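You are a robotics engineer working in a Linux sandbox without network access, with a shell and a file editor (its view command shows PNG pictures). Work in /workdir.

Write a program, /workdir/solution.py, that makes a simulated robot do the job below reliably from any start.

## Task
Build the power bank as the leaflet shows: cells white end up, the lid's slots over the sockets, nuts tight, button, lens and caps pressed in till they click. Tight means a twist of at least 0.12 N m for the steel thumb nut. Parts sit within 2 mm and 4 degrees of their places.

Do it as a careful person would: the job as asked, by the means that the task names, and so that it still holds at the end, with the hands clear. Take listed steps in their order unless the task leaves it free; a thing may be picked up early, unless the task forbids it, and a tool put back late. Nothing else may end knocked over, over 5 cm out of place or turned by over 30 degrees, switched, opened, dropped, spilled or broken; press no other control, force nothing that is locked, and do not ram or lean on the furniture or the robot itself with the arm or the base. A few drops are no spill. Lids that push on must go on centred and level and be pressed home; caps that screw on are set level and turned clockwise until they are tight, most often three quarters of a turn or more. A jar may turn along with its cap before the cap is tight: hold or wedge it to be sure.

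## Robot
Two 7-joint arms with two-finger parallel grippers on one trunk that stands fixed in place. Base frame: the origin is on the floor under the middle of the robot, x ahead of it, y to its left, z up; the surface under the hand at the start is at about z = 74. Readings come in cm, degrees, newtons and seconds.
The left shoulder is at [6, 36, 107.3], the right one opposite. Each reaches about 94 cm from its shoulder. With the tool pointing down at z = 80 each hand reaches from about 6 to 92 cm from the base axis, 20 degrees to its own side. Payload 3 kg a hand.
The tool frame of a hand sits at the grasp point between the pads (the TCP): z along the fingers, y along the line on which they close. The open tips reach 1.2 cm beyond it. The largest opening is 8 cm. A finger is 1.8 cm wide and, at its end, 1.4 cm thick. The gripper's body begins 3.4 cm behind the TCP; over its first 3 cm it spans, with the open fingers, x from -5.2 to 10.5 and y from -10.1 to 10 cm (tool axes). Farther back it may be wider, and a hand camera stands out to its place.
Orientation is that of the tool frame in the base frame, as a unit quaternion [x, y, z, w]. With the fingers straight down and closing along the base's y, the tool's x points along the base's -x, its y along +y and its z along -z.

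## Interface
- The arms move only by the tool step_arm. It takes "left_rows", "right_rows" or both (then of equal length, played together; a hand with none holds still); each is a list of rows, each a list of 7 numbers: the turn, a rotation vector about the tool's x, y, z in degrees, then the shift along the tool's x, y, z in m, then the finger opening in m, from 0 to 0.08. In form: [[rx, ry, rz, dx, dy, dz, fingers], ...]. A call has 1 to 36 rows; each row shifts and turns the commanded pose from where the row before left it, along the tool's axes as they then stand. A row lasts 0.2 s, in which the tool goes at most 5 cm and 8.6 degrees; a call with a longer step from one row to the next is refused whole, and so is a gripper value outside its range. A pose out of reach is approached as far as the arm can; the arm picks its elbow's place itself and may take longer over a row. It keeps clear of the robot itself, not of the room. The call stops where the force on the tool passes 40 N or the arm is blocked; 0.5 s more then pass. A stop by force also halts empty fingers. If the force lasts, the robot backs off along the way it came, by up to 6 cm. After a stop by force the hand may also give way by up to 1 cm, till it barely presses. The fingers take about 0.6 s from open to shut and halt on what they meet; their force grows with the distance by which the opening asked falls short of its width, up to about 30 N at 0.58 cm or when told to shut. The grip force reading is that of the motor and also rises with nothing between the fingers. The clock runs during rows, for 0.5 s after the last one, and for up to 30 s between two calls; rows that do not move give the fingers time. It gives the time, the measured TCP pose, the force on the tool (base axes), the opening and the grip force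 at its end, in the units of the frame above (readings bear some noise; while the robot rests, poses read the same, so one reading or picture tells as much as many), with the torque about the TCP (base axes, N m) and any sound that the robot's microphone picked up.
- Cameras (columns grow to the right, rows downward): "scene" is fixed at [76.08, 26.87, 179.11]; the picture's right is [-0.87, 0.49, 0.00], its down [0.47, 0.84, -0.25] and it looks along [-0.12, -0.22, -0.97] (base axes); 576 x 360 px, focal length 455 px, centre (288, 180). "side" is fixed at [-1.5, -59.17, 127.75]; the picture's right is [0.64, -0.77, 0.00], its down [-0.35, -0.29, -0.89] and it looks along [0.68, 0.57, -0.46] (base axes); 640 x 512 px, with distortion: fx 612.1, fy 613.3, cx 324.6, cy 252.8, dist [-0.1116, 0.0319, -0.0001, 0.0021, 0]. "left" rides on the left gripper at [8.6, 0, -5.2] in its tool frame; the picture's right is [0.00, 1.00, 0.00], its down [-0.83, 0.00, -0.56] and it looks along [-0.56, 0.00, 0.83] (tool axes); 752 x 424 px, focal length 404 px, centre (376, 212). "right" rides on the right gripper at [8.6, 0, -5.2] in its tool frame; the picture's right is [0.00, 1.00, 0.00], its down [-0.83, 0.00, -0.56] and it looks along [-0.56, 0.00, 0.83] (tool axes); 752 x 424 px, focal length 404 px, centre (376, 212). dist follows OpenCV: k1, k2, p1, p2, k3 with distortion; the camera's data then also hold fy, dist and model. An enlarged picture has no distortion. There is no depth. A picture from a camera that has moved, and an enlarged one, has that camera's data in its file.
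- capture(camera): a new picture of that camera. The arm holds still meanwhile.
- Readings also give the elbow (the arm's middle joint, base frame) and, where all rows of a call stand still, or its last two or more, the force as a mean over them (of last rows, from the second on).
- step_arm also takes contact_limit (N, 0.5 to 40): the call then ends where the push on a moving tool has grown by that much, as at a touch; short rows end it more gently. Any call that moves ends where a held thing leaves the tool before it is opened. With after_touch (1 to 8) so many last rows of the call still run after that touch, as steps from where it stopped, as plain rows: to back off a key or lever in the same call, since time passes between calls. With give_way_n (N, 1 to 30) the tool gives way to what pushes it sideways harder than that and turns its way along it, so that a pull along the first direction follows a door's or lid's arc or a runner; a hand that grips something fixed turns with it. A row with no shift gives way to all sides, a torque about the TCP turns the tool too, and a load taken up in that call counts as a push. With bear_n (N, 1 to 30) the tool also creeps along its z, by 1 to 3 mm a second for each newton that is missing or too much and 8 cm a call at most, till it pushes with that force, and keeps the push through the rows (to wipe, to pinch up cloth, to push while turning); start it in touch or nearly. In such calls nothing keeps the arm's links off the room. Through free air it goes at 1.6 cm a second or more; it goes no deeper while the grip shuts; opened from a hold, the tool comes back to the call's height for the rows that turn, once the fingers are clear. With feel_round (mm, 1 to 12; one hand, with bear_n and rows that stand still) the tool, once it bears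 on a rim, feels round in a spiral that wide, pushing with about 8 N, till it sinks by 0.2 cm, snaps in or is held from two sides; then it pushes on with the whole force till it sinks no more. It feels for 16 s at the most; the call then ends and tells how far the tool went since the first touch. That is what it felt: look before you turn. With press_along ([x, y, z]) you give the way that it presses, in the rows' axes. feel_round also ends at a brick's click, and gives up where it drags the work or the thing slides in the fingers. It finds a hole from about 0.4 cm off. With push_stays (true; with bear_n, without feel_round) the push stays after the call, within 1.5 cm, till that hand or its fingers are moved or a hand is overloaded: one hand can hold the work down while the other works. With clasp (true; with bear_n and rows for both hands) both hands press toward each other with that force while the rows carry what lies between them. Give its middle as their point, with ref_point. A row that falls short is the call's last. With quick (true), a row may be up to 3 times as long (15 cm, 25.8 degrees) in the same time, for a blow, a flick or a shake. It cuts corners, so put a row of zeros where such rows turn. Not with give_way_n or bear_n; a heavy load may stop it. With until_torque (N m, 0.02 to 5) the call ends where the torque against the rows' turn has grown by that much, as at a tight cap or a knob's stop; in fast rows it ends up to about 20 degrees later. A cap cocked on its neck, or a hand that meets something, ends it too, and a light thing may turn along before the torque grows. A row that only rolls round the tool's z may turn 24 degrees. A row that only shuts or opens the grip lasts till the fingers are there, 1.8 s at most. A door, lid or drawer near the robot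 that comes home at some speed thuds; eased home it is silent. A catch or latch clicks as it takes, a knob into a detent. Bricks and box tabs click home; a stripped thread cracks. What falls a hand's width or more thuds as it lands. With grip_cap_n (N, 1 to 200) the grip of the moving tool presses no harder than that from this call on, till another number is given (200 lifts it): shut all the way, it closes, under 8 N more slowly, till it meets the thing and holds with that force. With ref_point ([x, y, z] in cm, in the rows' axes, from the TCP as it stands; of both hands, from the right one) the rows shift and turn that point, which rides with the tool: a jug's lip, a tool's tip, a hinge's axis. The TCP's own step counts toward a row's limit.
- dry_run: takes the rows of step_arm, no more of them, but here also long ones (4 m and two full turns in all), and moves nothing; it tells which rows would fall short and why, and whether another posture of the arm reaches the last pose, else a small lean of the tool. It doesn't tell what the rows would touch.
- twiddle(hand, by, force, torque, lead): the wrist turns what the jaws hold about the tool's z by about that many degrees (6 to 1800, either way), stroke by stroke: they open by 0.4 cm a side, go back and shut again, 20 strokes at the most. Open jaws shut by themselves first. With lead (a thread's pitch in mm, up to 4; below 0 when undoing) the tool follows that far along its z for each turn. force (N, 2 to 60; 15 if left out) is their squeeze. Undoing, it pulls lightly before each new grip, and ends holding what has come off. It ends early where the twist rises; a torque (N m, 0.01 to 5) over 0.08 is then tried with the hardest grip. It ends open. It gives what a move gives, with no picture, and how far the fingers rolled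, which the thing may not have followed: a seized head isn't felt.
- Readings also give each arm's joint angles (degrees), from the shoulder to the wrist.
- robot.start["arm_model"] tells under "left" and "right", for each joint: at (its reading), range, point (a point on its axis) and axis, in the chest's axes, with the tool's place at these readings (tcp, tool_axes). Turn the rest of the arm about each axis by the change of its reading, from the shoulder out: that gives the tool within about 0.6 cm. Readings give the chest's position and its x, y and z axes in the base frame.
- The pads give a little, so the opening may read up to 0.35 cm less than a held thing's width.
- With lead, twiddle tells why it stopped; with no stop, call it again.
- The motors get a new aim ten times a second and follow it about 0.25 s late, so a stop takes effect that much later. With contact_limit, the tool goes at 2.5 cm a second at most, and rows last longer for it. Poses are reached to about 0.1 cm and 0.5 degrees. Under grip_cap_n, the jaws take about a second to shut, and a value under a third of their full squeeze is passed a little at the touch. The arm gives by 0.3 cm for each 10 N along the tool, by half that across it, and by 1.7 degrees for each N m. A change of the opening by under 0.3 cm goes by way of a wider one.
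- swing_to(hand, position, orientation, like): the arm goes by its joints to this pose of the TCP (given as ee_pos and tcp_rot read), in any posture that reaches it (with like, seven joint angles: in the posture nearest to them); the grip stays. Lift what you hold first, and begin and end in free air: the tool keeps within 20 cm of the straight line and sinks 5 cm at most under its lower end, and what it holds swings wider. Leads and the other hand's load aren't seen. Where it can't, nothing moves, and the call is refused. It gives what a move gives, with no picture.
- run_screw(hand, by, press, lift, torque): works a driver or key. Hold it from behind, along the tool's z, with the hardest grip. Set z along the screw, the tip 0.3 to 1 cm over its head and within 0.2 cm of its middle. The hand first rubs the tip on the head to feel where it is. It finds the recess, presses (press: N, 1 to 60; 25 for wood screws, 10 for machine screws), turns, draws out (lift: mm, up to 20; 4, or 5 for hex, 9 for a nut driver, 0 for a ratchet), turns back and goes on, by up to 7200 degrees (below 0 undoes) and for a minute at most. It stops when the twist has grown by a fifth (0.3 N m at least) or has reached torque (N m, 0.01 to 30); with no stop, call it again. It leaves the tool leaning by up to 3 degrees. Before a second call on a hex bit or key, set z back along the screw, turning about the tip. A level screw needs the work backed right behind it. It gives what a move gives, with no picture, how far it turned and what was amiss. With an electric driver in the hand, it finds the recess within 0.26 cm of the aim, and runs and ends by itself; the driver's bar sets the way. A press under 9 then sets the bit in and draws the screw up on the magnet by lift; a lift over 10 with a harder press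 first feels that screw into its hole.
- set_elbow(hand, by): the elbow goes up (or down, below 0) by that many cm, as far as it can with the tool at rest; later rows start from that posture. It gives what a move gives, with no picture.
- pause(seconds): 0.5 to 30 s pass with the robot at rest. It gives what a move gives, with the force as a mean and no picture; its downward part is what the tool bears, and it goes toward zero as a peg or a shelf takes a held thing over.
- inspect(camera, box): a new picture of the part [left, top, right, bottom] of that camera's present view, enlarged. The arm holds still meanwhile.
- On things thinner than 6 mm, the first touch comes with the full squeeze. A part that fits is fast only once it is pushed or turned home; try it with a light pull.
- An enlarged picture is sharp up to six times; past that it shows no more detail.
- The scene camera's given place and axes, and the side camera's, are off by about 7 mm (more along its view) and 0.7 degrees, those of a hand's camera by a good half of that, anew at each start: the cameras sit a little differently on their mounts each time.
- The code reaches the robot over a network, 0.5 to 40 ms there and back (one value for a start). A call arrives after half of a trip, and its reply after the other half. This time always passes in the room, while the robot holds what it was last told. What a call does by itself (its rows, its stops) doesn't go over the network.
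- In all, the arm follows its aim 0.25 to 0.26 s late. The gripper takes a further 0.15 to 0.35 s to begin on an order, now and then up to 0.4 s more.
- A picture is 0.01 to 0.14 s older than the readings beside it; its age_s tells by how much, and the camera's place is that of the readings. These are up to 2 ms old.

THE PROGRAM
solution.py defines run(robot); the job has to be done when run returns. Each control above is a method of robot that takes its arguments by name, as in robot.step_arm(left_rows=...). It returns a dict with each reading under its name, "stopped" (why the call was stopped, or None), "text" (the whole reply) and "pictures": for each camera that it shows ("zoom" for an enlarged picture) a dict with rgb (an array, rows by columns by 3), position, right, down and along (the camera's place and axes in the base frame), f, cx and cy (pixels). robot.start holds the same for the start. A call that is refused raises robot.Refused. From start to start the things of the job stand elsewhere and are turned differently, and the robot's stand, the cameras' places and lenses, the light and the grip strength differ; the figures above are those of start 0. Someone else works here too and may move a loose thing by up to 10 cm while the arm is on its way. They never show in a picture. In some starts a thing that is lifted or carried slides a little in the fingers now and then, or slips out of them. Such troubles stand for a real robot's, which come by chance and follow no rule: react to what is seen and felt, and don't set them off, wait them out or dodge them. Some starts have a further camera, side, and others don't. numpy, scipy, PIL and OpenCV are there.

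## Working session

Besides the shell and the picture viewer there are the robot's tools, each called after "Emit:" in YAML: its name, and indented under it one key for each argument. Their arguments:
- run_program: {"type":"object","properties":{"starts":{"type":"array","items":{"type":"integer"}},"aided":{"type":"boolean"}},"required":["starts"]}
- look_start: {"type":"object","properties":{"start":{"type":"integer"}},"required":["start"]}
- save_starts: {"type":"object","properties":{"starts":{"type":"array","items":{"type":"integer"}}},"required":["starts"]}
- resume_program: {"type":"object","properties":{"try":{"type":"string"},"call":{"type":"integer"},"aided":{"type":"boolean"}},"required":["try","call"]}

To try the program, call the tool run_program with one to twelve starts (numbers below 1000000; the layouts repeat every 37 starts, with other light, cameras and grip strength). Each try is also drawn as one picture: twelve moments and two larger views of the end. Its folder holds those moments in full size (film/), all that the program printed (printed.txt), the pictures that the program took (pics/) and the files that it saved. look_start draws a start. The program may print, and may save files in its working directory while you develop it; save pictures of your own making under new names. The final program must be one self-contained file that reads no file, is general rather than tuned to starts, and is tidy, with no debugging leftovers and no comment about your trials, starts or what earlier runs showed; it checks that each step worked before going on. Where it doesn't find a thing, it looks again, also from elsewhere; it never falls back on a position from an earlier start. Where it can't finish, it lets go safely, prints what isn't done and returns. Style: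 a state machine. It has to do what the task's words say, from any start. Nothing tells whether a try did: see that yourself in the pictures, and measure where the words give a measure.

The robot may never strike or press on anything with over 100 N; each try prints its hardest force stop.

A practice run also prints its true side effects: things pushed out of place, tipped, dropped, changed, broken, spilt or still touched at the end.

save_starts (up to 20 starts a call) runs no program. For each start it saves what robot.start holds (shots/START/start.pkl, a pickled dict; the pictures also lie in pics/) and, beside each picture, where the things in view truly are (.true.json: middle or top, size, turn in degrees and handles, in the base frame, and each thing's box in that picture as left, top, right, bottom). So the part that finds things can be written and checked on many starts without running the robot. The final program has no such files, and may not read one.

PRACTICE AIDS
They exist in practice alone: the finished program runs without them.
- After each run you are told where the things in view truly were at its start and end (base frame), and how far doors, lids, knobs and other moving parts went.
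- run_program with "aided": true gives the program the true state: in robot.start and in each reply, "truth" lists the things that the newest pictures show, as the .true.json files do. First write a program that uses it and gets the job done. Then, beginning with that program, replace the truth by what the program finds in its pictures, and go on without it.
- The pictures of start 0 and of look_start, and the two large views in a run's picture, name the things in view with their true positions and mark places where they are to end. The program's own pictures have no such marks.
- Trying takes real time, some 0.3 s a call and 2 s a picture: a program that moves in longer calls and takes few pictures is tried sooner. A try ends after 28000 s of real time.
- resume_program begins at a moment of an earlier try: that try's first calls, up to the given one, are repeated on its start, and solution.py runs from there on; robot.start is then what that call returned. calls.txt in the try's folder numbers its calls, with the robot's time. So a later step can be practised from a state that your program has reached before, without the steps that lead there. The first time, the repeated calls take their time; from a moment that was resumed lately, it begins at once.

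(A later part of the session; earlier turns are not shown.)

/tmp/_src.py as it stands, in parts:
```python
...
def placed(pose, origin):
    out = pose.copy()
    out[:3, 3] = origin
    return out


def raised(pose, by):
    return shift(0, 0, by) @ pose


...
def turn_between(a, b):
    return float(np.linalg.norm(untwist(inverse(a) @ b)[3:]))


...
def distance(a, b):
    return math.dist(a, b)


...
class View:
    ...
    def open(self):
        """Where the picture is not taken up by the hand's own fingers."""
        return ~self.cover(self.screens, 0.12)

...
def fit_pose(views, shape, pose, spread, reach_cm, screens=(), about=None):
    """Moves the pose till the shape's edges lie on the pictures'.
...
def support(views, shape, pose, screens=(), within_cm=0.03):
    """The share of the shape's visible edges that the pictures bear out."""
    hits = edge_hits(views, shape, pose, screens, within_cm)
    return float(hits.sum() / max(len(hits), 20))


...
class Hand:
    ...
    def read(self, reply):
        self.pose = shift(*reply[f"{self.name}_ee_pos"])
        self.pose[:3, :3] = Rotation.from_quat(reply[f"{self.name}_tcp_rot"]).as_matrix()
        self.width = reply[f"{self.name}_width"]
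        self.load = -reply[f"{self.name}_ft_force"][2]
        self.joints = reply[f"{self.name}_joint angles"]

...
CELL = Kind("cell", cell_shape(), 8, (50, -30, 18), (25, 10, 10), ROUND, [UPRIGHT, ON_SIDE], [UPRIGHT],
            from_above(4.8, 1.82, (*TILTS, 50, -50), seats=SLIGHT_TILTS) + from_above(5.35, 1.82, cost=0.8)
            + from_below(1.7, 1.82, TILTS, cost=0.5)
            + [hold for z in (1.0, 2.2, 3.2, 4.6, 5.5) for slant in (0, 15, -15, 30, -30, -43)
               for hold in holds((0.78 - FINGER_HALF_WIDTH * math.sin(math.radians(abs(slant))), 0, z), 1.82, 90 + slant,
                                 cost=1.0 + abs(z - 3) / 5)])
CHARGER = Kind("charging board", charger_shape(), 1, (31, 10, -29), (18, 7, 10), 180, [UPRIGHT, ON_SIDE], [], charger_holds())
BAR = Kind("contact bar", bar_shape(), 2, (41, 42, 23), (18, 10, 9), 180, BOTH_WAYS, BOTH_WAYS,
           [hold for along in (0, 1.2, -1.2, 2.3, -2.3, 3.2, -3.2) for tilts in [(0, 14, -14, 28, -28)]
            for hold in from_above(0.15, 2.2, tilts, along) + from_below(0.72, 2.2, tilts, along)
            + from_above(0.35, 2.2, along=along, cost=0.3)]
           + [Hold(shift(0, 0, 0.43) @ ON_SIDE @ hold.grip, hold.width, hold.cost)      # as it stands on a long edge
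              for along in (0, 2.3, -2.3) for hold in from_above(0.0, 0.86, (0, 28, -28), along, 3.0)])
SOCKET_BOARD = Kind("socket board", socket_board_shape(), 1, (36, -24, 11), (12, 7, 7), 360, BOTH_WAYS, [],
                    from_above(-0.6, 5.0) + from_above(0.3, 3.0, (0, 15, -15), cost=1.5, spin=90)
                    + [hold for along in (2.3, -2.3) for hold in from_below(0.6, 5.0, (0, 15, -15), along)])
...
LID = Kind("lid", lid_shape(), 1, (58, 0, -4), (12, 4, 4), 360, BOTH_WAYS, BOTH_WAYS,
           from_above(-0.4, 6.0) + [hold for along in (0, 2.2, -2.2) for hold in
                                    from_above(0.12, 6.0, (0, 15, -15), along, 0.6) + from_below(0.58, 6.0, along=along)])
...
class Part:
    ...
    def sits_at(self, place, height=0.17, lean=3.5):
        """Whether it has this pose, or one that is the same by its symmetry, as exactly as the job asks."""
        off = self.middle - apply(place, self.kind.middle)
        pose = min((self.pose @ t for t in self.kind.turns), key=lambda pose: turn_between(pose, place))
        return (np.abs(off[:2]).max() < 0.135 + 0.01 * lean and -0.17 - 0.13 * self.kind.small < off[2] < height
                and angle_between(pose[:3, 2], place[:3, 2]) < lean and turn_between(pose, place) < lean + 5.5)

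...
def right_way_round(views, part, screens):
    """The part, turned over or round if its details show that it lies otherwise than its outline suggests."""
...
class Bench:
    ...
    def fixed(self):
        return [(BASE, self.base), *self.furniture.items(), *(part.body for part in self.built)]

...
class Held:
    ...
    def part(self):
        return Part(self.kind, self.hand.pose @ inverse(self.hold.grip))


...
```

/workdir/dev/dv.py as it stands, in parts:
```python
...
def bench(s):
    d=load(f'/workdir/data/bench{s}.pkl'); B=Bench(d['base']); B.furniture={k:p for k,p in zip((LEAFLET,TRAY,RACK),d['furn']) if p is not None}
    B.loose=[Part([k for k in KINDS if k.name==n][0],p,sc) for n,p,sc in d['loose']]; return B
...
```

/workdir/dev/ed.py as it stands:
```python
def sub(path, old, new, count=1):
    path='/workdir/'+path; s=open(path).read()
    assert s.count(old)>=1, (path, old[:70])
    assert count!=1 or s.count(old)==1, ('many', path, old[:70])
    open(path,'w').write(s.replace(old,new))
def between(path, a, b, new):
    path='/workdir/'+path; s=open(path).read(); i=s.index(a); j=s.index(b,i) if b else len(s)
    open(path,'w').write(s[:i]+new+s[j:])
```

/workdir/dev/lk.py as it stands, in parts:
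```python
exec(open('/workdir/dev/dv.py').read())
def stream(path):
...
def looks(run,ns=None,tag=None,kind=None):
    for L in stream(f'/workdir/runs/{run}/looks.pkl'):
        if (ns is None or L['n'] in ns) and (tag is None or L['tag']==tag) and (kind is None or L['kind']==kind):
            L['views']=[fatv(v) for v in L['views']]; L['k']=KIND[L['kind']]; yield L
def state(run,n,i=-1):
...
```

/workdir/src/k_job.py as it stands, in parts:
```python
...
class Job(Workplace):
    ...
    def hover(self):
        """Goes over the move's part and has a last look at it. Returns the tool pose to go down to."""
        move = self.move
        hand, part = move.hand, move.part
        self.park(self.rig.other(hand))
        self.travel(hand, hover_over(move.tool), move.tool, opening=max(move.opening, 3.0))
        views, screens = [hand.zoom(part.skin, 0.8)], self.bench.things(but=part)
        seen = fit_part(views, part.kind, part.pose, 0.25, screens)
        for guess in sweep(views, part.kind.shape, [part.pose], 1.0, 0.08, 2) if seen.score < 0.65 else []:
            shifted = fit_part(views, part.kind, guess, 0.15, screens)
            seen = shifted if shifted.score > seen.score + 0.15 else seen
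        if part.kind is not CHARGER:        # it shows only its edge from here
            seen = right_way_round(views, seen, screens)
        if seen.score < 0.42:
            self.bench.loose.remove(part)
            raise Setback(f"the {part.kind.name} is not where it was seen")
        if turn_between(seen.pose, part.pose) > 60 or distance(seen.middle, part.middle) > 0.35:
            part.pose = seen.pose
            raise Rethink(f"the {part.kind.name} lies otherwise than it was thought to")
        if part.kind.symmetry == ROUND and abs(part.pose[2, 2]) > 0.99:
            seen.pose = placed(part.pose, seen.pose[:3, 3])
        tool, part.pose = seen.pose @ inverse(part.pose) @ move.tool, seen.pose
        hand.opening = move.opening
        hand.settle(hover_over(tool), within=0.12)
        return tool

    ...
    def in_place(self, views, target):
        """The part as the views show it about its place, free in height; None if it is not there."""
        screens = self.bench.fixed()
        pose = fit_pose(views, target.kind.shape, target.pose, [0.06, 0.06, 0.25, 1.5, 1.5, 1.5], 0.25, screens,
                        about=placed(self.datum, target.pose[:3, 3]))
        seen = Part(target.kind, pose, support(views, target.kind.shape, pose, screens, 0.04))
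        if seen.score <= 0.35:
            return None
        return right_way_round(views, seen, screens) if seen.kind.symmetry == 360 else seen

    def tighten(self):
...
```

View /workdir/v/a.png

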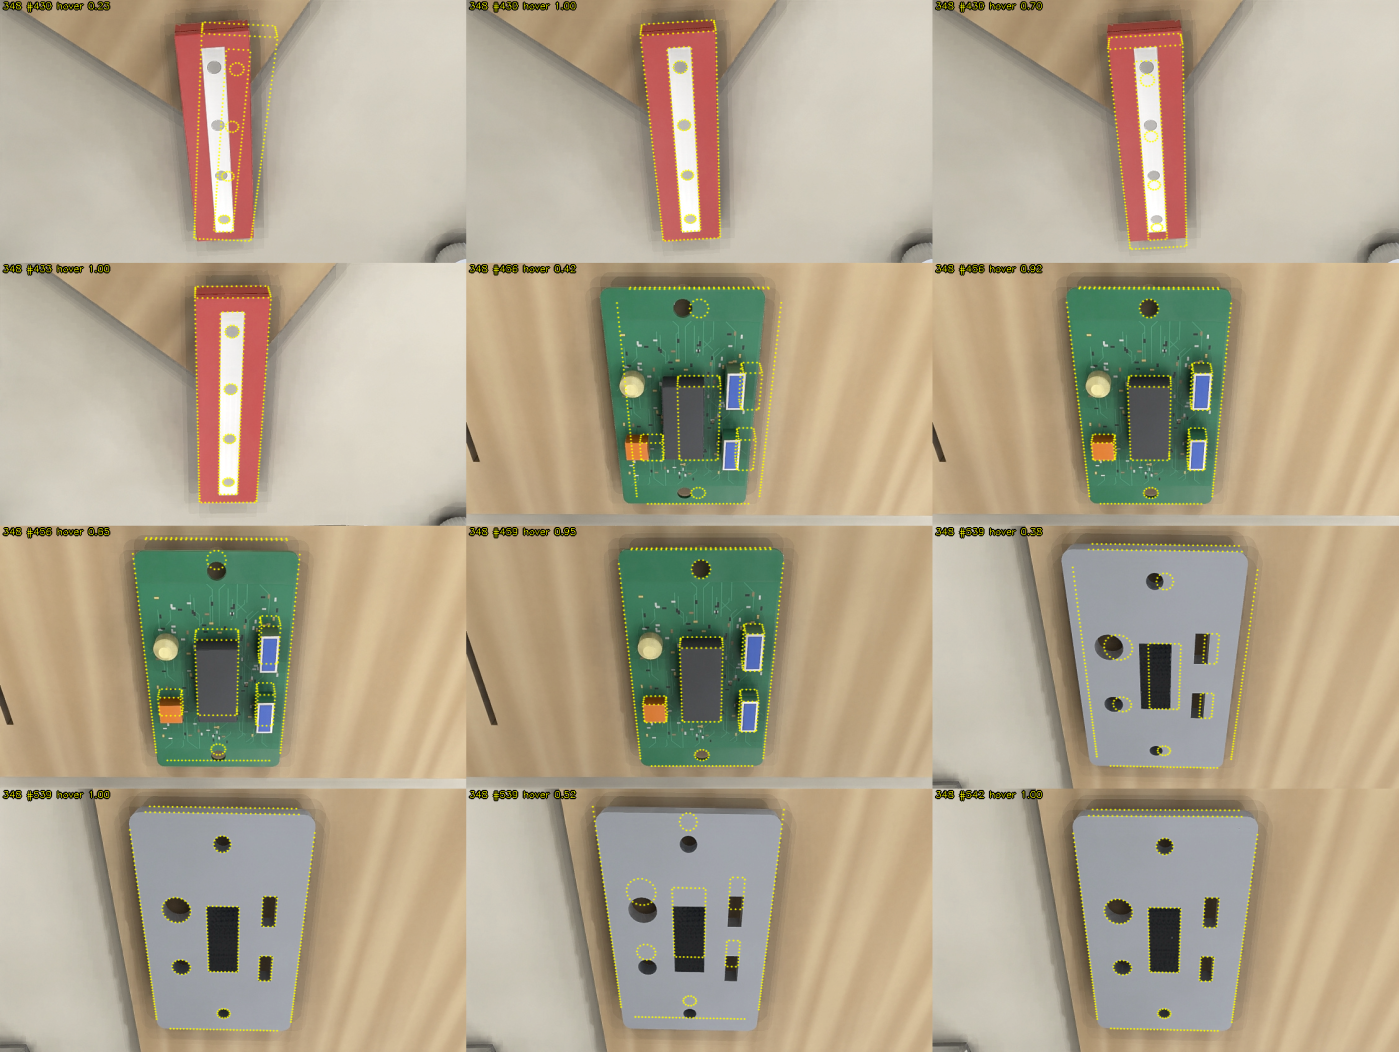

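```bash
cd /workdir; P='pick char' dev/ev 054_start348; n=$(P='pick char' dev/ev 054_start348 | head -1 | sed -E 's/== #([0-9]+).*/\1/'); W=170 dev/lg 054_start348 $n $((n+12)); python3 - <<'E'
import sys; sys.path.insert(0,'/workdir/dev')
from ed import *
sub('src/k_job.py','''        if part.kind is not CHARGER:        # it shows only its edge from here
            seen = right_way_round(views, seen, screens)
''','''        if part.kind is CELL or (part.kind is not CHARGER and abs(part.pose[2, 2]) > 0.6):     # else only its edge is seen
            seen = right_way_round(views, seen, screens)
''')
sub('src/k_job.py','''        screens = self.bench.fixed()
        pose = fit_pose(views, target.kind.shape, target.pose, [0.06, 0.06, 0.25, 1.5, 1.5, 1.5], 0.25, screens,
                        about=placed(self.datum, target.pose[:3, 3]))
        seen = Part(target.kind, pose, support(views, target.kind.shape, pose, screens, 0.04))
        if seen.score <= 0.35:
            return None
        return right_way_round(views, seen, screens) if seen.kind.symmetry == 360 else seen
''','''        kind, screens, seen = target.kind, self.bench.fixed(), Part(target.kind, target.pose)
        for guess in (raised(target.pose, rise) for rise in (0, 0.35, 0.7)):
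            pose = fit_pose(views, kind.shape, guess, [0.06, 0.06, 0.25, 1.5, 1.5, 1.5], 0.25, screens,
                            about=placed(self.datum, guess[:3, 3]))
            if (score := support(views, kind.shape, pose, screens, 0.04)) > seen.score + 0.15:
                seen = Part(kind, pose, score)
        if seen.score <= (0.35 if kind is CHARGER else 0.5):        # little of it shows between the cells
            return None
        return right_way_round(views, seen, screens) if kind in (BAR, SOCKET_BOARD, LID) else seen
''')
E
cat > /tmp/t7.py <<'E'
exec(open('/workdir/dev/lk.py').read().split("if __name__")[0])
import collections
runs=[r for r in sorted(os.listdir('runs')) if r>=sys.argv[1] and os.path.exists(f'runs/{r}/looks.pkl')]
N=collections.Counter()
for run in runs[int(sys.argv[2])::2]:
    cells=0
    for L in looks(run,tag='place'):
        if L['kind']=='cell':
            cells+=1
            if cells%4: continue
        J=state(run,L['n']); T=Part(L['k'],L['before']); s=J.in_place(L['views'],T) if L['views'] else None
        old=L['after'] is not None and Part(L['k'],L['after']).sits_at(T.pose); new=bool(s and s.sits_at(T.pose)); N[L['kind']]+=1
        d=0 if s is None or L['after'] is None else distance(s.pose[:3,3],L['after'][:3,3])
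        if old!=new or d>.08 or (s is None)!=(L['after'] is None): print(run,L['n'],L['kind'],'old',old,round(L['score'],2),'new',new,s and (round(s.score,2),(s.pose-T.pose)[:3,3].round(2),round(turn_between(s.pose,T.pose))),flush=True)
print(N)
E
export OMP_NUM_THREADS=1; (python3 /tmp/t7.py 050 0 > /tmp/o0 2>&1 &  python3 /tmp/t7.py 050 1 > /tmp/o1 2>&1; wait); cat /tmp/o0 /tmp/o1
```

```text
== #375 511s pick charging board(8)
 look#375 place cell score 1.00 moved [0.02 0.03 -0. -0.11 0.24 0. ]
== #375 511s cpu67 choose charging board(8)
== #375 511s cpu67 plan charging board(8)
 route ('charging board', '+z', ([86.15, -26.99, 77.4 ])) pickRt6y90o1.55^0.00c2.5 > carryRt0y90o1.55^1.32c4.1
== #375 511s cpu67 pick charging board(8)
 #377 517s step R26 86.34,-26.82,10.79 err[0.18 0.19 -0.08] F[0. 0.5 -0.7] w3.03 q5,63,2,54,-2,57,-83 
 look#378 hover charging board score 0.90 moved [0.03 -0.02 0. -0.01 -0.01 -0.02]
 #379 518s step R3 86.33,-26.82,10.79 err[0.14 0.2 -0.08] F[0. 0.3 0. ] w1.6 q5,63,2,54,-2,57,-83 
 #380 519s step R2 86.17,-27.19,10.91 err[-0.02 -0.17 0.04] F[-0.2 0.3 0.6] w1.6 q5,62,2,55,-2,57,-83 
 #381 520s step R2 86.12,-27.08,10.91 err[-0.07 -0.06 0.04] F[-0.7 0.7 0.4] w1.6 q5,62,2,55,-2,56,-83 
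 #382 522s step R7 86.12,-27.19,7.32 err[-0.07 -0.17 -0.05] F[-0.3 -0.4 1. ] w1.6 q5,66,2,54,-2,54,-83 cl4.0 
 #383 524s step R5 86.11,-27.20,6.86 err[-0.08 -0.18 -0.01] F[0. 0.1 -0.3] w1.6 q5,66,2,54,-2,54,-83 {'contact_limit': np.float64(4.0)} 
 #384 525s step R2 86.23,-27.01,6.78 err[0.04 0.01 -0.09] F[-0.7 0. -0.5] w1.6 q5,67,2,53,-2,54,-83 {'contact_limit': np.float64(4.0)} 
 #385 526s step R2 86.22,-26.99,6.90 err[0.03 0.03 0.03] F[-0.4 0. 0. ] w1.6 q5,67,2,53,-2,54,-83 {'contact_limit': np.float64(4.0)} 
 #386 527s step R1 86.18,-26.99,6.90 err[-0.01 0.03 0.03] F[-0.5 -0.1 0.2] w0.1 q5,67,2,53,-2,55,-83 {'grip_cap_n': 25.0} 
 #387 528s step R3 86.18,-27.02,8.10 err[-0.01 0. 0.03] F[0.3 -0.4 -1. ] w0.09 q5,65,2,54,-2,55,-83 
050_start311 302 cell old True 0.98 new False None
050_start311 570 cell old True 0.94 new False None
050_start311 595 charging board old True 0.67 new False (0.66, array([-0.02, -0.  ,  0.47]), 0)
050_start311 619 contact bar old True 0.95 new True (0.58, array([0.01, 0.01, 0.04]), 1)
050_start311 645 contact bar old True 0.95 new False (0.53, array([ 0.03, -0.02,  0.24]), 1)
050_start311 671 socket board old True 0.91 new False None
050_start311 774 sleeve old True 0.9 new False (0.59, array([-0.01, -0.  ,  0.24]), 0)
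050_start311 797 lid old True 0.98 new False None
050_start311 826 nut old True 0.86 new False None
050_start311 904 button old True 0.92 new False None
050_start311 950 lens old True 0.72 new False None
050_start311 1102 cap old True 0.74 new False (0.63, array([0.02, 0.  , 0.35]), 1)
050_start313 263 cell old True 0.99 new False None
050_start313 393 cell old True 1.0 new False None
050_start313 419 charging board old True 0.69 new False (0.5, array([-0.07,  0.  ,  0.24]), 1)
050_start313 745 contact bar old True 0.96 new False None
050_start313 1011 contact bar old True 0.98 new True (0.69, array([-0.  ,  0.13,  0.08]), 3)
050_start313 1031 socket board old True 0.9 new False (0.55, array([ 0.05, -0.23,  0.47]), 3)
050_start313 1060 sleeve old True 0.92 new False (0.6, array([0.  , 0.04, 0.27]), 0)
050_start313 1083 lid old True 0.98 new False None
050_start313 1122 nut old True 0.94 new False None
050_start313 1217 button old True 0.9 new False None
050_start315 245 cell old True 0.97 new False None
050_start315 348 cell old True 1.0 new False None
050_start315 379 charging board old True 0.78 new False (0.79, array([-0.03, -0.  ,  0.43]), 0)
050_start315 430 contact bar old True 0.98 new True (0.65, array([-0.01,  0.13,  0.11]), 0)
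050_start315 454 socket board old True 0.89 new False None
050_start315 482 sleeve old True 0.91 new False (0.59, array([ 0.02, -0.03,  0.25]), 0)
050_start315 510 lid old True 1.0 new False None
050_start315 545 nut old True 0.98 new False None
050_start315 633 button old True 0.94 new False None
050_start315 678 lens old True 0.77 new False None
050_start315 702 cap old True 0.9 new False (0.57, array([ 0.  , -0.07,  0.34]), 1)
050_start315 752 cap old True 0.84 new False (0.73, array([ 0.03, -0.  ,  0.24]), 0)
050_start317 302 cell old True 0.99 new False None
050_start317 494 cell old True 1.0 new False None
050_start317 520 charging board old True 0.62 new False (0.5, array([-0.01, -0.01,  0.26]), 0)
050_start317 552 contact bar old True 1.0 new True (0.66, array([-0.02,  0.14,  0.02]), 3)
050_start317 579 contact bar old True 0.99 new False (0.51, array([0.03, 0.03, 0.24]), 1)
050_start317 613 socket board old True 0.89 new False (0.65, array([ 0.01, -0.2 ,  0.33]), 3)
050_start317 640 sleeve old True 0.88 new False (0.6, array([0.01, 0.06, 0.24]), 0)
050_start317 666 lid old True 0.99 new True (0.54, array([ 0.07,  0.05, -0.  ]), 1)
050_start317 704 nut old True 0.98 new False None
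050_start317 1006 button old True 0.96 new False None
051_start319 300 cell old True 0.99 new False None
051_start319 416 cell old True 0.97 new False None
051_start319 436 charging board old True 0.67 new False (0.48, array([ 0.02, -0.  ,  0.19]), 2)
051_start319 459 contact bar old True 0.98 new False None
051_start319 484 contact bar old True 0.97 new True (0.67, array([-0.  ,  0.1 ,  0.03]), 1)
051_start319 516 socket board old True 0.9 new False (0.61, array([ 0.04, -0.2 ,  0.38]), 3)
051_start319 589 sleeve old True 0.92 new False (0.59, array([0.03, 0.06, 0.26]), 0)
051_start319 611 lid old True 0.99 new False (0.52, array([0.03, 0.04, 0.05]), 4)
051_start319 654 nut old True 0.91 new False None
051_start319 869 button old True 0.87 new False None
051_start319 911 lens old True 0.73 new False None
051_start319 939 cap old True 0.83 new True (0.55, array([ 0.  , -0.07,  0.15]), 1)
051_start319 968 cap old True 0.75 new False (0.77, array([ 0.03, -0.03,  0.33]), 0)
051_start321 252 cell old True 1.0 new False None
051_start321 418 cell old True 1.0 new False None
051_start321 447 charging board old True 0.88 new False (0.87, array([ 0.04, -0.  ,  0.26]), 0)
051_start321 469 contact bar old True 0.98 new True (0.77, array([0.01, 0.  , 0.1 ]), 2)
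051_start321 491 contact bar old True 0.99 new False None
051_start321 516 socket board old True 0.92 new False None
051_start323 270 cell old True 1.0 new False None
051_start323 383 cell old True 1.0 new False None
051_start323 413 charging board old True 0.75 new False (0.85, array([-0.06,  0.  ,  0.33]), 1)
051_start323 434 contact bar old True 1.0 new False (0.51, array([0.01, 0.08, 0.18]), 2)
051_start323 483 socket board old True 0.91 new False (0.6, array([ 0.  , -0.16,  0.36]), 3)
051_start323 513 sleeve old True 0.93 new False (0.54, array([-0.01,  0.02,  0.17]), 1)
051_start323 578 nut old True 0.98 new False None
051_start323 731 button old True 0.95 new False None
051_start323 777 lens old True 0.74 new False None
051_start323 807 cap old True 0.84 new True (0.66, array([ 0.  , -0.08,  0.09]), 1)
051_start323 841 cap old True 0.81 new False (0.6, array([ 0.02, -0.07,  0.21]), 1)
051_start325 292 cell old True 0.99 new False None
051_start325 398 cell old True 0.97 new False None
051_start325 426 charging board old True 0.69 new False (0.55, array([ 0.09, -0.  ,  0.34]), 1)
051_start325 452 contact bar old True 0.96 new True (0.65, array([-0.03, -0.15,  0.  ]), 3)
051_start325 482 contact bar old True 0.94 new True (0.93, array([ 0.01, -0.01,  0.04]), 0)
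051_start325 503 socket board old True 0.9 new False (0.57, array([-0.03, -0.19,  0.31]), 2)
051_start325 562 sleeve old True 0.9 new False None
051_start325 591 lid old True 0.97 new False None
051_start325 625 nut old True 0.93 new False None
051_start325 738 button old True 0.91 new True (0.7, array([-0.01,  0.03, -0.04]), 0)
051_start325 790 lens old True 0.71 new False None
051_start325 880 cap old True 0.75 new False (0.68, array([-0.  , -0.02,  0.29]), 0)
052_start327 356 cell old True 1.0 new False None
052_start327 479 cell old True 0.96 new False None
052_start327 695 charging board old True 0.72 new False (0.7, array([-0.02, -0.  ,  0.48]), 1)
052_start327 981 socket board old True 0.91 new False (0.58, array([ 0.04, -0.15,  0.32]), 3)
052_start327 1058 sleeve old True 0.87 new False (0.59, array([ 0.04, -0.05,  0.28]), 0)
052_start327 1089 lid old True 0.99 new False (0.72, array([ 0.04,  0.  , -0.04]), 5)
052_start327 1557 nut old True 0.87 new False None
052_start329 251 cell old True 0.99 new False None
052_start329 358 cell old True 1.0 new False None
052_start329 480 charging board old True 0.73 new False (0.64, array([0.02, 0.02, 0.51]), 1)
052_start329 619 contact bar old True 0.96 new False (0.68, array([-0.  ,  0.19,  0.04]), 2)
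052_start329 686 contact bar old True 0.96 new False (0.56, array([-0.01, -0.09,  0.23]), 1)
052_start329 710 socket board old True 0.92 new False (0.5, array([-0.03, -0.16,  0.56]), 177)
052_start329 734 sleeve old True 0.88 new False None
052_start329 757 lid old True 0.97 new False None
052_start329 789 nut old True 0.93 new False None
052_start329 880 button old True 0.92 new False None
052_start329 976 lens old True 0.67 new False None
052_start329 1007 cap old True 0.9 new False (0.55, array([ 0.03, -0.06,  0.34]), 0)
052_start329 1041 cap old True 0.83 new False (0.65, array([ 0.04, -0.01,  0.27]), 1)
052_start331 252 cell old True 0.98 new False None
052_start331 354 cell old True 0.99 new False None
052_start331 384 charging board old True 0.71 new False (0.7, array([-0.1 , -0.01,  0.34]), 0)
052_start331 435 contact bar old True 0.98 new True (0.68, array([0.01, 0.12, 0.16]), 2)
052_start331 546 socket board old True 0.81 new False None
052_start331 572 sleeve old True 0.89 new False None
052_start333 327 cell old True 0.98 new False None
052_start333 598 cell old True 0.97 new False None
052_start333 629 charging board old True 0.59 new True (0.49, array([-0.01, -0.02,  0.13]), 1)
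052_start333 691 contact bar old True 0.95 new True (0.67, array([0.07, 0.07, 0.09]), 2)
052_start333 792 socket board old True 0.67 new False None
052_start333 814 sleeve old True 0.92 new False None
052_start333 901 lid old True 0.99 new False None
052_start333 940 nut old True 0.98 new False None
052_start333 1027 button old True 0.92 new True (0.92, array([-0.03,  0.07,  0.02]), 1)
052_start333 1034 button old True 0.87 new True (0.75, array([-0.03,  0.04, -0.02]), 0)
052_start333 1077 lens old True 0.72 new False None
052_start333 1112 cap old True 0.82 new False None
052_start333 1192 cap old True 0.81 new False (0.64, array([ 0.01, -0.04,  0.25]), 1)
053_start335 283 cell old True 0.99 new False None
053_start335 388 cell old True 1.0 new False None
053_start335 412 charging board old True 0.57 new False (0.54, array([ 0.06, -0.02,  0.18]), 2)
053_start335 449 contact bar old True 0.99 new False None
053_start335 510 contact bar old True 0.99 new True (0.72, array([0.02, 0.1 , 0.02]), 1)
053_start335 789 socket board old True 0.91 new False None
053_start335 816 sleeve old True 0.9 new False None
053_start335 842 lid old True 0.99 new False None
053_start335 917 nut old True 0.92 new False None
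053_start335 1062 button old True 0.96 new True (0.95, array([-0.03, -0.04,  0.09]), 1)
053_start335 1104 lens old True 0.81 new False None
053_start335 1143 cap old True 0.82 new True (0.66, array([-0.01, -0.08,  0.13]), 1)
053_start335 1217 cap old True 0.82 new False (0.76, array([0.01, 0.03, 0.27]), 0)
053_start337 259 cell old True 0.98 new False None
053_start337 377 cell old True 0.97 new False None
053_start337 795 charging board old False 0 new False (0.45, array([ 0.01, -0.  ,  0.72]), 1)
053_start337 801 charging board old True 0.46 new False (0.54, array([-0.05, -0.01,  0.42]), 1)
053_start337 831 contact bar old True 0.97 new False (0.5, array([-0.02,  0.15,  1.44]), 180)
053_start337 903 contact bar old True 0.99 new False None
053_start337 928 socket board old True 0.91 new False (0.55, array([-0.  , -0.17,  0.33]), 180)
053_start337 958 sleeve old True 0.89 new False (0.58, array([ 0.02, -0.05,  0.27]), 0)
053_start337 1183 lid old True 0.92 new False None
053_start337 1219 nut old True 0.94 new False None
053_start337 1323 button old True 0.93 new False None
053_start337 1377 lens old True 0.7 new False None
053_start337 1461 cap old True 0.79 new False (0.56, array([ 0.06, -0.09,  0.2 ]), 1)
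053_start337 1492 cap old True 0.79 new False (0.64, array([ 0.01, -0.03,  0.32]), 1)
053_start339 370 cell old True 0.99 new False None
053_start339 472 cell old True 1.0 new False None
053_start339 505 charging board old True 0.72 new True (0.57, array([ 0.04, -0.01,  0.1 ]), 0)
053_start339 533 contact bar old True 0.99 new False None
053_start339 596 contact bar old True 0.96 new False (0.58, array([0.01, 0.09, 0.21]), 1)
053_start339 618 socket board old True 0.89 new False (0.58, array([ 0.02, -0.21,  0.46]), 3)
053_start339 808 sleeve old True 0.87 new False (0.59, array([ 0.01, -0.07,  0.25]), 0)
053_start341 293 cell old True 0.99 new False None
053_start341 409 cell old True 1.0 new False None
053_start341 439 charging board old True 0.43 new False (0.5, array([-0.03,  0.01,  0.46]), 1)
053_start341 637 socket board old True 0.89 new False None
053_start341 679 sleeve old True 0.97 new False None
053_start341 736 nut old True 0.97 new False None
053_start341 827 button old True 0.89 new True (0.7, array([-0.03,  0.03, -0.02]), 0)
053_start341 879 lens old True 0.72 new False None
053_start341 905 cap old True 0.82 new False (0.57, array([-0.02, -0.07,  0.42]), 1)
053_start341 1005 cap old True 0.83 new False (0.55, array([0.  , 0.01, 0.26]), 0)
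054_start343 257 cell old True 1.0 new False None
054_start343 342 cell old True 1.0 new False None
054_start343 367 charging board old True 0.77 new False (0.73, array([-0.03, -0.01,  0.39]), 1)
054_start343 386 contact bar old True 0.99 new True (0.73, array([0.02, 0.02, 0.06]), 1)
054_start343 428 socket board old True 0.89 new False (0.55, array([-0.03, -0.15,  0.34]), 3)
054_start343 453 sleeve old True 0.92 new False (0.58, array([-0.02, -0.07,  0.24]), 0)
054_start343 480 lid old True 0.98 new True (0.56, array([0.04, 0.07, 0.06]), 2)
054_start343 511 nut old True 0.95 new True (0.88, array([ 0.  , -0.06,  0.07]), 0)
054_start343 686 button old True 0.84 new True (0.94, array([-0.04,  0.03, -0.01]), 1)
054_start343 733 lens old True 0.72 new False None
054_start343 773 cap old True 0.8 new True (0.64, array([-0.1 , -0.  ,  0.16]), 2)
054_start343 835 cap old True 0.78 new False (0.65, array([-0.04,  0.05,  0.27]), 1)
054_start345 282 cell old True 1.0 new False None
054_start345 419 cell old True 0.97 new False None
054_start345 443 charging board old True 0.62 new True (0.56, array([ 0.02, -0.02,  0.07]), 1)
054_start345 472 contact bar old True 0.97 new False None
054_start345 570 contact bar old True 0.99 new True (0.55, array([-0.01,  0.04, -0.06]), 1)
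054_start345 594 socket board old True 0.91 new False (0.58, array([-0.05, -0.16,  0.29]), 180)
054_start345 628 sleeve old True 0.66 new False None
054_start345 657 lid old True 0.99 new False None
054_start345 689 nut old True 0.96 new False None
054_start345 828 lens old True 0.75 new False None
054_start345 892 cap old True 0.83 new False (0.67, array([ 0.01, -0.  ,  0.35]), 0)
054_start347 234 cell old True 0.99 new False None
< truncated lines 211-266 >
...14 555 sleeve old True 0.92 new False None
050_start314 592 lid old True 0.97 new False None
050_start314 623 nut old True 0.89 new False None
050_start314 737 button old True 0.91 new True (0.68, array([ 0.03,  0.03, -0.01]), 0)
050_start314 787 lens old True 0.76 new False None
050_start314 812 cap old True 0.86 new False (0.54, array([ 0.01, -0.01,  0.33]), 1)
050_start314 860 cap old True 0.83 new False (0.5, array([0.03, 0.01, 0.24]), 1)
050_start316 285 cell old True 1.0 new False None
050_start316 406 cell old True 0.96 new False None
050_start316 431 charging board old True 0.78 new False (0.76, array([-0.09,  0.  ,  0.34]), 1)
050_start316 454 contact bar old True 0.97 new True (0.62, array([0.  , 0.09, 0.07]), 3)
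050_start316 477 contact bar old True 0.94 new True (0.68, array([-0.  ,  0.15,  0.11]), 1)
050_start316 498 socket board old True 0.91 new False None
050_start316 746 sleeve old True 0.88 new False (0.58, array([0.03, 0.01, 0.27]), 0)
050_start316 766 lid old True 0.98 new False None
050_start316 811 nut old True 0.91 new False None
050_start316 937 button old True 0.89 new True (0.88, array([-0.06, -0.04, -0.01]), 1)
050_start316 984 lens old True 0.78 new False None
050_start316 1028 cap old True 0.86 new False None
050_start316 1058 cap old True 0.9 new False (0.8, array([ 0.01, -0.03,  0.3 ]), 2)
050_start318 245 cell old True 1.0 new False None
050_start318 371 cell old True 0.95 new False None
050_start318 397 charging board old True 0.8 new False (0.74, array([ 0.  , -0.  ,  0.46]), 1)
050_start318 421 contact bar old True 0.94 new True (0.72, array([0.01, 0.04, 0.06]), 1)
050_start318 449 contact bar old True 0.96 new True (0.62, array([ 0.02, -0.02,  0.14]), 1)
050_start318 467 socket board old True 0.9 new False None
050_start318 489 sleeve old True 0.91 new False None
050_start318 508 lid old True 0.99 new False None
050_start318 542 nut old True 0.85 new False None
050_start318 622 button old True 0.9 new False None
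050_start318 737 lens old True 0.73 new False None
050_start318 786 cap old True 0.86 new False (0.53, array([ 0.02, -0.  ,  0.18]), 1)
050_start318 862 cap old True 0.76 new False (0.65, array([ 0.06, -0.05,  0.26]), 1)
051_start320 251 cell old True 0.95 new False (0.51, array([0.03, 0.01, 0.47]), 0)
051_start320 377 cell old True 0.93 new False None
051_start320 405 charging board old True 0.74 new False (0.7, array([-0.07, -0.01,  0.3 ]), 2)
051_start320 433 contact bar old True 0.99 new False None
051_start320 503 socket board old True 0.88 new False (0.54, array([-0.04, -0.18,  0.33]), 2)
051_start320 536 sleeve old True 0.91 new False None
051_start320 602 nut old True 0.97 new False None
051_start320 690 button old True 0.96 new False None
051_start320 771 lens old True 0.74 new False None
051_start320 796 cap old True 0.73 new True (0.52, array([-0.02, -0.05,  0.14]), 1)
051_start320 1209 cap old True 0.77 new False (0.63, array([ 0.03, -0.  ,  0.23]), 0)
051_start322 261 cell old True 0.98 new False None
051_start322 352 cell old True 0.99 new False None
051_start322 377 charging board old True 0.64 new False (0.57, array([-0.04,  0.01,  0.43]), 2)
051_start322 400 contact bar old True 0.99 new False None
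051_start322 423 contact bar old True 0.97 new False None
051_start322 442 socket board old True 0.91 new True (0.53, array([0.01, 0.01, 0.06]), 2)
051_start322 468 sleeve old True 0.9 new False (0.57, array([0.  , 0.06, 0.23]), 1)
051_start322 521 nut old True 0.97 new False None
051_start322 606 button old True 0.89 new False None
051_start322 681 lens old True 0.77 new False None
051_start322 712 cap old True 0.79 new False None
051_start324 312 cell old True 1.0 new False None
051_start324 420 cell old True 0.99 new False None
051_start324 443 charging board old True 0.61 new False (0.61, array([ 0.06, -0.02,  0.17]), 1)
051_start324 466 contact bar old True 1.0 new False None
051_start324 491 contact bar old True 0.97 new False (0.52, array([0.04, 0.03, 0.23]), 1)
051_start324 557 sleeve old True 0.92 new False None
051_start324 618 nut old True 0.99 new False None
051_start324 730 button old True 0.91 new False None
051_start324 771 lens old True 0.69 new False None
051_start324 799 cap old True 0.77 new False (0.51, array([-0.01, -0.01,  0.24]), 0)
051_start324 841 cap old True 0.76 new False (0.77, array([0.01, 0.01, 0.28]), 1)
051_start326 308 cell old True 0.97 new False None
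051_start326 421 cell old True 0.99 new False None
051_start326 454 charging board old True 0.51 new False (0.48, array([ 0.02, -0.  ,  0.3 ]), 0)
051_start326 494 contact bar old True 0.98 new True (0.65, array([ 0.02, -0.13,  0.08]), 3)
051_start326 555 contact bar old True 0.93 new True (0.61, array([0.01, 0.16, 0.01]), 2)
051_start326 579 socket board old True 0.9 new False (0.58, array([0.01, 0.04, 0.16]), 5)
051_start326 610 sleeve old True 0.93 new False None
051_start326 677 nut old True 0.99 new False None
051_start326 988 button old True 0.88 new False None
051_start326 1035 lens old True 0.76 new False None
051_start326 1069 cap old True 0.9 new False (0.54, array([-0.03, -0.  ,  0.37]), 0)
051_start326 1095 cap old True 0.84 new True (0.77, array([-0.  ,  0.11,  0.17]), 1)
052_start328 306 cell old True 0.99 new False None
052_start328 404 cell old True 0.97 new False None
052_start328 431 charging board old True 0.84 new False (0.75, array([ 0.04, -0.02,  0.26]), 1)
052_start328 456 contact bar old True 0.99 new False None
052_start328 492 contact bar old True 0.99 new True (0.75, array([0.05, 0.07, 0.05]), 2)
052_start328 595 socket board old True 0.91 new False (0.56, array([-0.02,  0.04,  0.07]), 4)
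052_start328 622 sleeve old True 0.91 new False (0.59, array([-0.02, -0.07,  0.25]), 0)
052_start328 745 nut old True 0.92 new False None
052_start328 828 button old True 0.9 new False None
052_start328 900 lens old True 0.76 new False None
052_start328 1009 cap old True 0.84 new False (0.57, array([-0.01, -0.06,  0.29]), 0)
052_start328 1078 cap old True 0.77 new False (0.51, array([0.03, 0.01, 0.37]), 1)
052_start330 244 cell old True 0.99 new False None
052_start330 472 cell old True 0.97 new True (0.99, array([ 0.05, -0.04,  0.13]), 1)
052_start330 504 charging board old False 0.44 new False (0.46, array([ 0.06,  0.06, -0.34]), 1)
052_start330 545 contact bar old True 0.99 new False (0.51, array([ 0.03, -0.03,  0.2 ]), 1)
052_start330 590 socket board old True 0.91 new False (0.57, array([0.07, 0.05, 0.06]), 4)
052_start330 710 sleeve old True 0.92 new False (0.6, array([-0.01,  0.04,  0.29]), 0)
052_start330 737 lid old True 0.99 new False (0.7, array([0.08, 0.06, 0.73]), 179)
052_start330 1021 button old True 0.93 new False None
052_start330 1091 lens old True 0.74 new False None
052_start330 1134 cap old True 0.87 new False None
052_start330 1168 cap old True 0.85 new False (0.65, array([ 0.01, -0.01,  0.27]), 0)
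052_start332 316 cell old True 0.96 new False None
052_start332 407 cell old True 1.0 new False None
052_start332 538 charging board old True 0.84 new False (0.73, array([-0.03,  0.  ,  0.59]), 0)
052_start332 565 contact bar old True 1.0 new True (0.91, array([-0.02,  0.03,  0.1 ]), 1)
052_start332 1079 sleeve old True 0.94 new False (0.58, array([ 0.01, -0.04,  0.27]), 0)
052_start332 1105 lid old True 0.98 new False None
052_start332 1138 nut old True 0.95 new False None
052_start332 1225 button old True 0.94 new False None
052_start332 1284 lens old True 0.76 new False None
052_start332 1310 cap old True 0.85 new False (0.57, array([-0.09, -0.01,  0.19]), 1)
052_start332 1331 cap old True 0.96 new False (0.57, array([ 0.02, -0.  ,  0.32]), 1)
052_start334 254 cell old True 0.99 new False None
053_start336 253 cell old True 0.99 new False None
053_start336 360 cell old True 0.98 new False None
053_start336 860 charging board old True 0.68 new False (0.78, array([-0.01, -0.09,  0.48]), 1)
053_start336 886 contact bar old True 0.96 new False (0.55, array([ 0.02, -0.02,  0.94]), 180)
053_start336 912 contact bar old True 0.95 new False (0.61, array([0.05, 0.09, 0.18]), 2)
053_start336 931 socket board old True 0.9 new False None
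053_start336 953 sleeve old True 0.94 new False None
053_start336 973 lid old True 0.99 new False None
053_start336 1003 nut old True 0.93 new False None
053_start336 1145 button old True 0.88 new False None
053_start336 1321 lens old True 0.8 new False None
053_start336 1347 cap old True 0.83 new True (0.55, array([-0.02, -0.08,  0.16]), 1)
053_start336 1476 cap old True 0.85 new False (0.66, array([-0.02,  0.02,  0.27]), 0)
053_start338 263 cell old True 0.95 new False None
053_start338 415 cell old True 1.0 new False None
053_start338 443 charging board old True 0.83 new False (0.83, array([-0.  , -0.  ,  0.45]), 0)
053_start338 483 contact bar old True 0.99 new True (0.95, array([-0.01, -0.01,  0.08]), 1)
053_start338 1039 sleeve old True 0.95 new False None
053_start338 1062 lid old True 1.0 new False None
053_start338 1304 nut old True 0.95 new False None
053_start340 275 cell old True 0.99 new False None
053_start340 379 cell old True 0.99 new False None
053_start340 410 charging board old True 0.77 new False (0.61, array([-0.06,  0.02,  0.34]), 1)
053_start340 438 contact bar old True 0.98 new True (0.69, array([-0.01, -0.14,  0.02]), 2)
053_start340 493 contact bar old True 0.97 new False (0.66, array([0.01, 0.08, 0.1 ]), 4)
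053_start340 521 socket board old True 0.9 new False (0.54, array([-0.01, -0.01,  0.31]), 2)
053_start340 552 sleeve old True 0.93 new False (0.58, array([-0.01, -0.01,  0.32]), 0)
053_start340 664 lid old True 0.98 new False None
053_start340 703 nut old True 0.95 new False None
053_start340 854 button old True 0.9 new True (0.7, array([ 0.02,  0.03, -0.02]), 0)
053_start340 904 lens old True 0.7 new False None
053_start340 985 cap old True 0.85 new False None
053_start340 1029 cap old True 0.72 new False (0.58, array([ 0.04, -0.06,  0.2 ]), 1)
053_start342 324 cell old True 0.99 new False None
053_start342 414 charging board old True 0.58 new False (0.46, array([-0.01, -0.01,  0.24]), 0)
053_start342 436 contact bar old True 0.98 new False None
053_start342 654 socket board old True 0.8 new False None
053_start342 680 sleeve old True 0.86 new False None
053_start342 762 lid old True 0.99 new False None
053_start342 793 nut old True 0.92 new False None
053_start342 960 button old True 0.95 new True (0.96, array([0.07, 0.04, 0.03]), 1)
053_start342 1065 lens old True 0.76 new False None
053_start342 1098 cap old True 0.84 new False (0.65, array([ 0.01, -0.06,  0.32]), 1)
053_start342 1296 cap old True 0.75 new False (0.62, array([0.07, 0.07, 0.31]), 1)
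054_start344 304 cell old True 0.99 new False None
054_start344 595 cell old True 0.96 new False None
054_start344 619 charging board old True 0.8 new False (0.7, array([ 0.02, -0.01,  0.29]), 0)
054_start344 710 socket board old True 0.91 new False (0.57, array([-0.05, -0.2 ,  0.35]), 3)
054_start344 816 sleeve old True 0.9 new False (0.57, array([-0.03, -0.06,  0.26]), 0)
054_start344 839 lid old True 0.98 new False None
054_start344 874 nut old True 0.96 new False None
054_start344 960 button old True 0.89 new True (0.75, array([ 0.02, -0.03, -0.05]), 0)
054_start344 1001 lens old True 0.77 new False None
054_start344 1050 cap old True 0.81 new False (0.55, array([-0.05, -0.06,  0.21]), 1)
054_start344 1083 cap old True 0.84 new False (0.69, array([0.  , 0.02, 0.33]), 1)
054_start346 317 cell old True 1.0 new False None
054_start346 447 cell old True 1.0 new False (0.61, array([-0.06, -0.  ,  0.7 ]), 1)
054_start346 478 charging board old True 0.81 new False (0.68, array([-0.03, -0.  ,  0.5 ]), 0)
054_start346 521 contact bar old True 0.98 new False None
054_start346 550 contact bar old True 0.98 new True (0.74, array([-0.03,  0.12,  0.06]), 2)
054_start346 671 socket board old True 0.87 new False None
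054_start346 699 sleeve old True 0.94 new False (0.59, array([0.02, 0.08, 0.26]), 0)
054_start346 722 lid old True 0.99 new True (0.51, array([-0.03,  0.07,  0.1 ]), 2)
054_start346 762 nut old True 0.94 new False None
054_start346 856 button old True 0.93 new False (0.53, array([0.01, 0.03, 0.28]), 1)
054_start346 877 lens old True 0.78 new False None
054_start346 912 cap old True 0.78 new False (0.67, array([-0.  , -0.1 ,  0.29]), 1)
054_start346 1097 cap old True 0.85 new False (0.7, array([0.02, 0.05, 0.2 ]), 1)
054_start348 243 cell old True 0.99 new False None
054_start348 375 cell old True 1.0 new False None
054_start348 403 charging board old True 0.56 new False (0.61, array([ 0.  , -0.01,  0.22]), 1)
054_start348 427 contact bar old True 0.98 new True (0.65, array([0.02, 0.12, 0.08]), 3)
054_start348 453 contact bar old True 0.99 new True (0.7, array([0.02, 0.17, 0.06]), 2)
054_start348 480 socket board old True 0.92 new False None
054_start348 536 sleeve old True 0.94 new False (0.55, array([0.04, 0.03, 0.32]), 0)
054_start348 560 lid old True 1.0 new False (0.5, array([-0.  , -0.05, -0.26]), 1)
054_start348 592 nut old True 0.99 new False None
054_start348 686 button old True 0.95 new False None
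054_start348 731 lens old True 0.73 new False None
054_start348 758 cap old True 0.84 new True (0.74, array([ 0.06, -0.06,  0.03]), 1)
054_start348 826 cap old True 0.87 new False (0.73, array([0.05, 0.  , 0.38]), 1)
054_start350 236 cell old True 0.99 new False None
054_start350 344 cell old True 1.0 new True (1.0, array([0.06, 0.02, 0.08]), 0)
054_start350 423 charging board old True 0.67 new False (0.59, array([-0.02, -0.01,  0.22]), 1)
054_start350 473 contact bar old True 0.98 new False None
054_start350 546 contact bar old False 0.59 new False (0.61, array([-0.02, -0.01,  1.47]), 180)
054_start350 552 contact bar old True 0.4 new False (0.6, array([-0.  , -0.02,  1.45]), 180)
054_start350 802 socket board old True 0.42 new False None
054_start350 826 sleeve old True 0.93 new False None
054_start352 264 cell old True 0.98 new False None
054_start352 366 cell old True 0.99 new False None
054_start352 398 charging board old True 0.65 new False (0.64, array([-0.07,  0.02,  0.48]), 1)
054_start352 424 contact bar old True 1.0 new True (0.7, array([0.01, 0.16, 0.06]), 3)
054_start352 477 socket board old True 0.9 new False (0.59, array([ 0.03, -0.17,  0.39]), 3)
054_start352 508 sleeve old True 0.94 new False (0.56, array([-0.02, -0.06,  0.25]), 0)
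054_start352 541 lid old True 1.0 new False None
054_start352 578 nut old True 0.95 new False None
054_start352 681 button old True 0.84 new False None
054_start352 737 lens old True 0.77 new False None
054_start352 770 cap old True 0.8 new False (0.59, array([-0.01, -0.  ,  0.37]), 0)
054_start352 817 cap old True 0.75 new False (0.62, array([-0.02, -0.03,  0.33]), 1)
Counter({'nut': 111, 'cap': 65, 'contact bar': 41, 'cell': 40, 'button': 34, 'charging board': 21, 'socket board': 20, 'sleeve': 20, 'lid': 19, 'lens': 19})
```

```bash
cd /workdir; sed -i "s/J=state(run,L\['n'\])/J=state(run,L['n']-1)/" /tmp/t7.py; export OMP_NUM_THREADS=1; (python3 /tmp/t7.py 050 0 > /tmp/o0 2>&1 &  python3 /tmp/t7.py 050 1 > /tmp/o1 2>&1; wait); wc -l /tmp/o0 /tmp/o1; cat /tmp/o0 /tmp/o1 | cut -c1-150 | head -30
```

```text
   7 /tmp/o0
   6 /tmp/o1
  13 total
052_start333 792 socket board old True 0.67 new False (0.67, array([ 0.01, -0.03, -0.05]), 180)
052_start333 1027 button old True 0.92 new True (0.92, array([-0.03,  0.07,  0.02]), 1)
053_start335 412 charging board old True 0.57 new True (0.6, array([-0.05,  0.  ,  0.12]), 0)
053_start337 795 charging board old False 0 new False (0.45, array([ 0.01, -0.  ,  0.72]), 1)
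053_start337 801 charging board old True 0.46 new False (0.48, array([ 0.06,  0.02, -0.21]), 1)
054_start349 419 charging board old True 0.74 new True (0.59, array([ 0.06, -0.01, -0.04]), 0)
Counter({'nut': 105, 'cap': 53, 'cell': 42, 'contact bar': 41, 'button': 35, 'charging board': 22, 'socket board': 21, 'sleeve': 20, 'lid': 18, 'lens'
052_start330 504 charging board old False 0.44 new False (0.46, array([ 0.06,  0.06, -0.34]), 1)
054_start350 423 charging board old True 0.67 new True (0.68, array([ 0.1 ,  0.  , -0.04]), 1)
054_start350 546 contact bar old False 0.59 new False (0.61, array([-0.02, -0.01,  1.47]), 180)
054_start350 552 contact bar old True 0.4 new False None
054_start350 802 socket board old True 0.42 new False None
Counter({'nut': 111, 'cap': 65, 'contact bar': 41, 'cell': 40, 'button': 34, 'charging board': 21, 'socket board': 20, 'sleeve': 20, 'lid': 19, 'lens'
```

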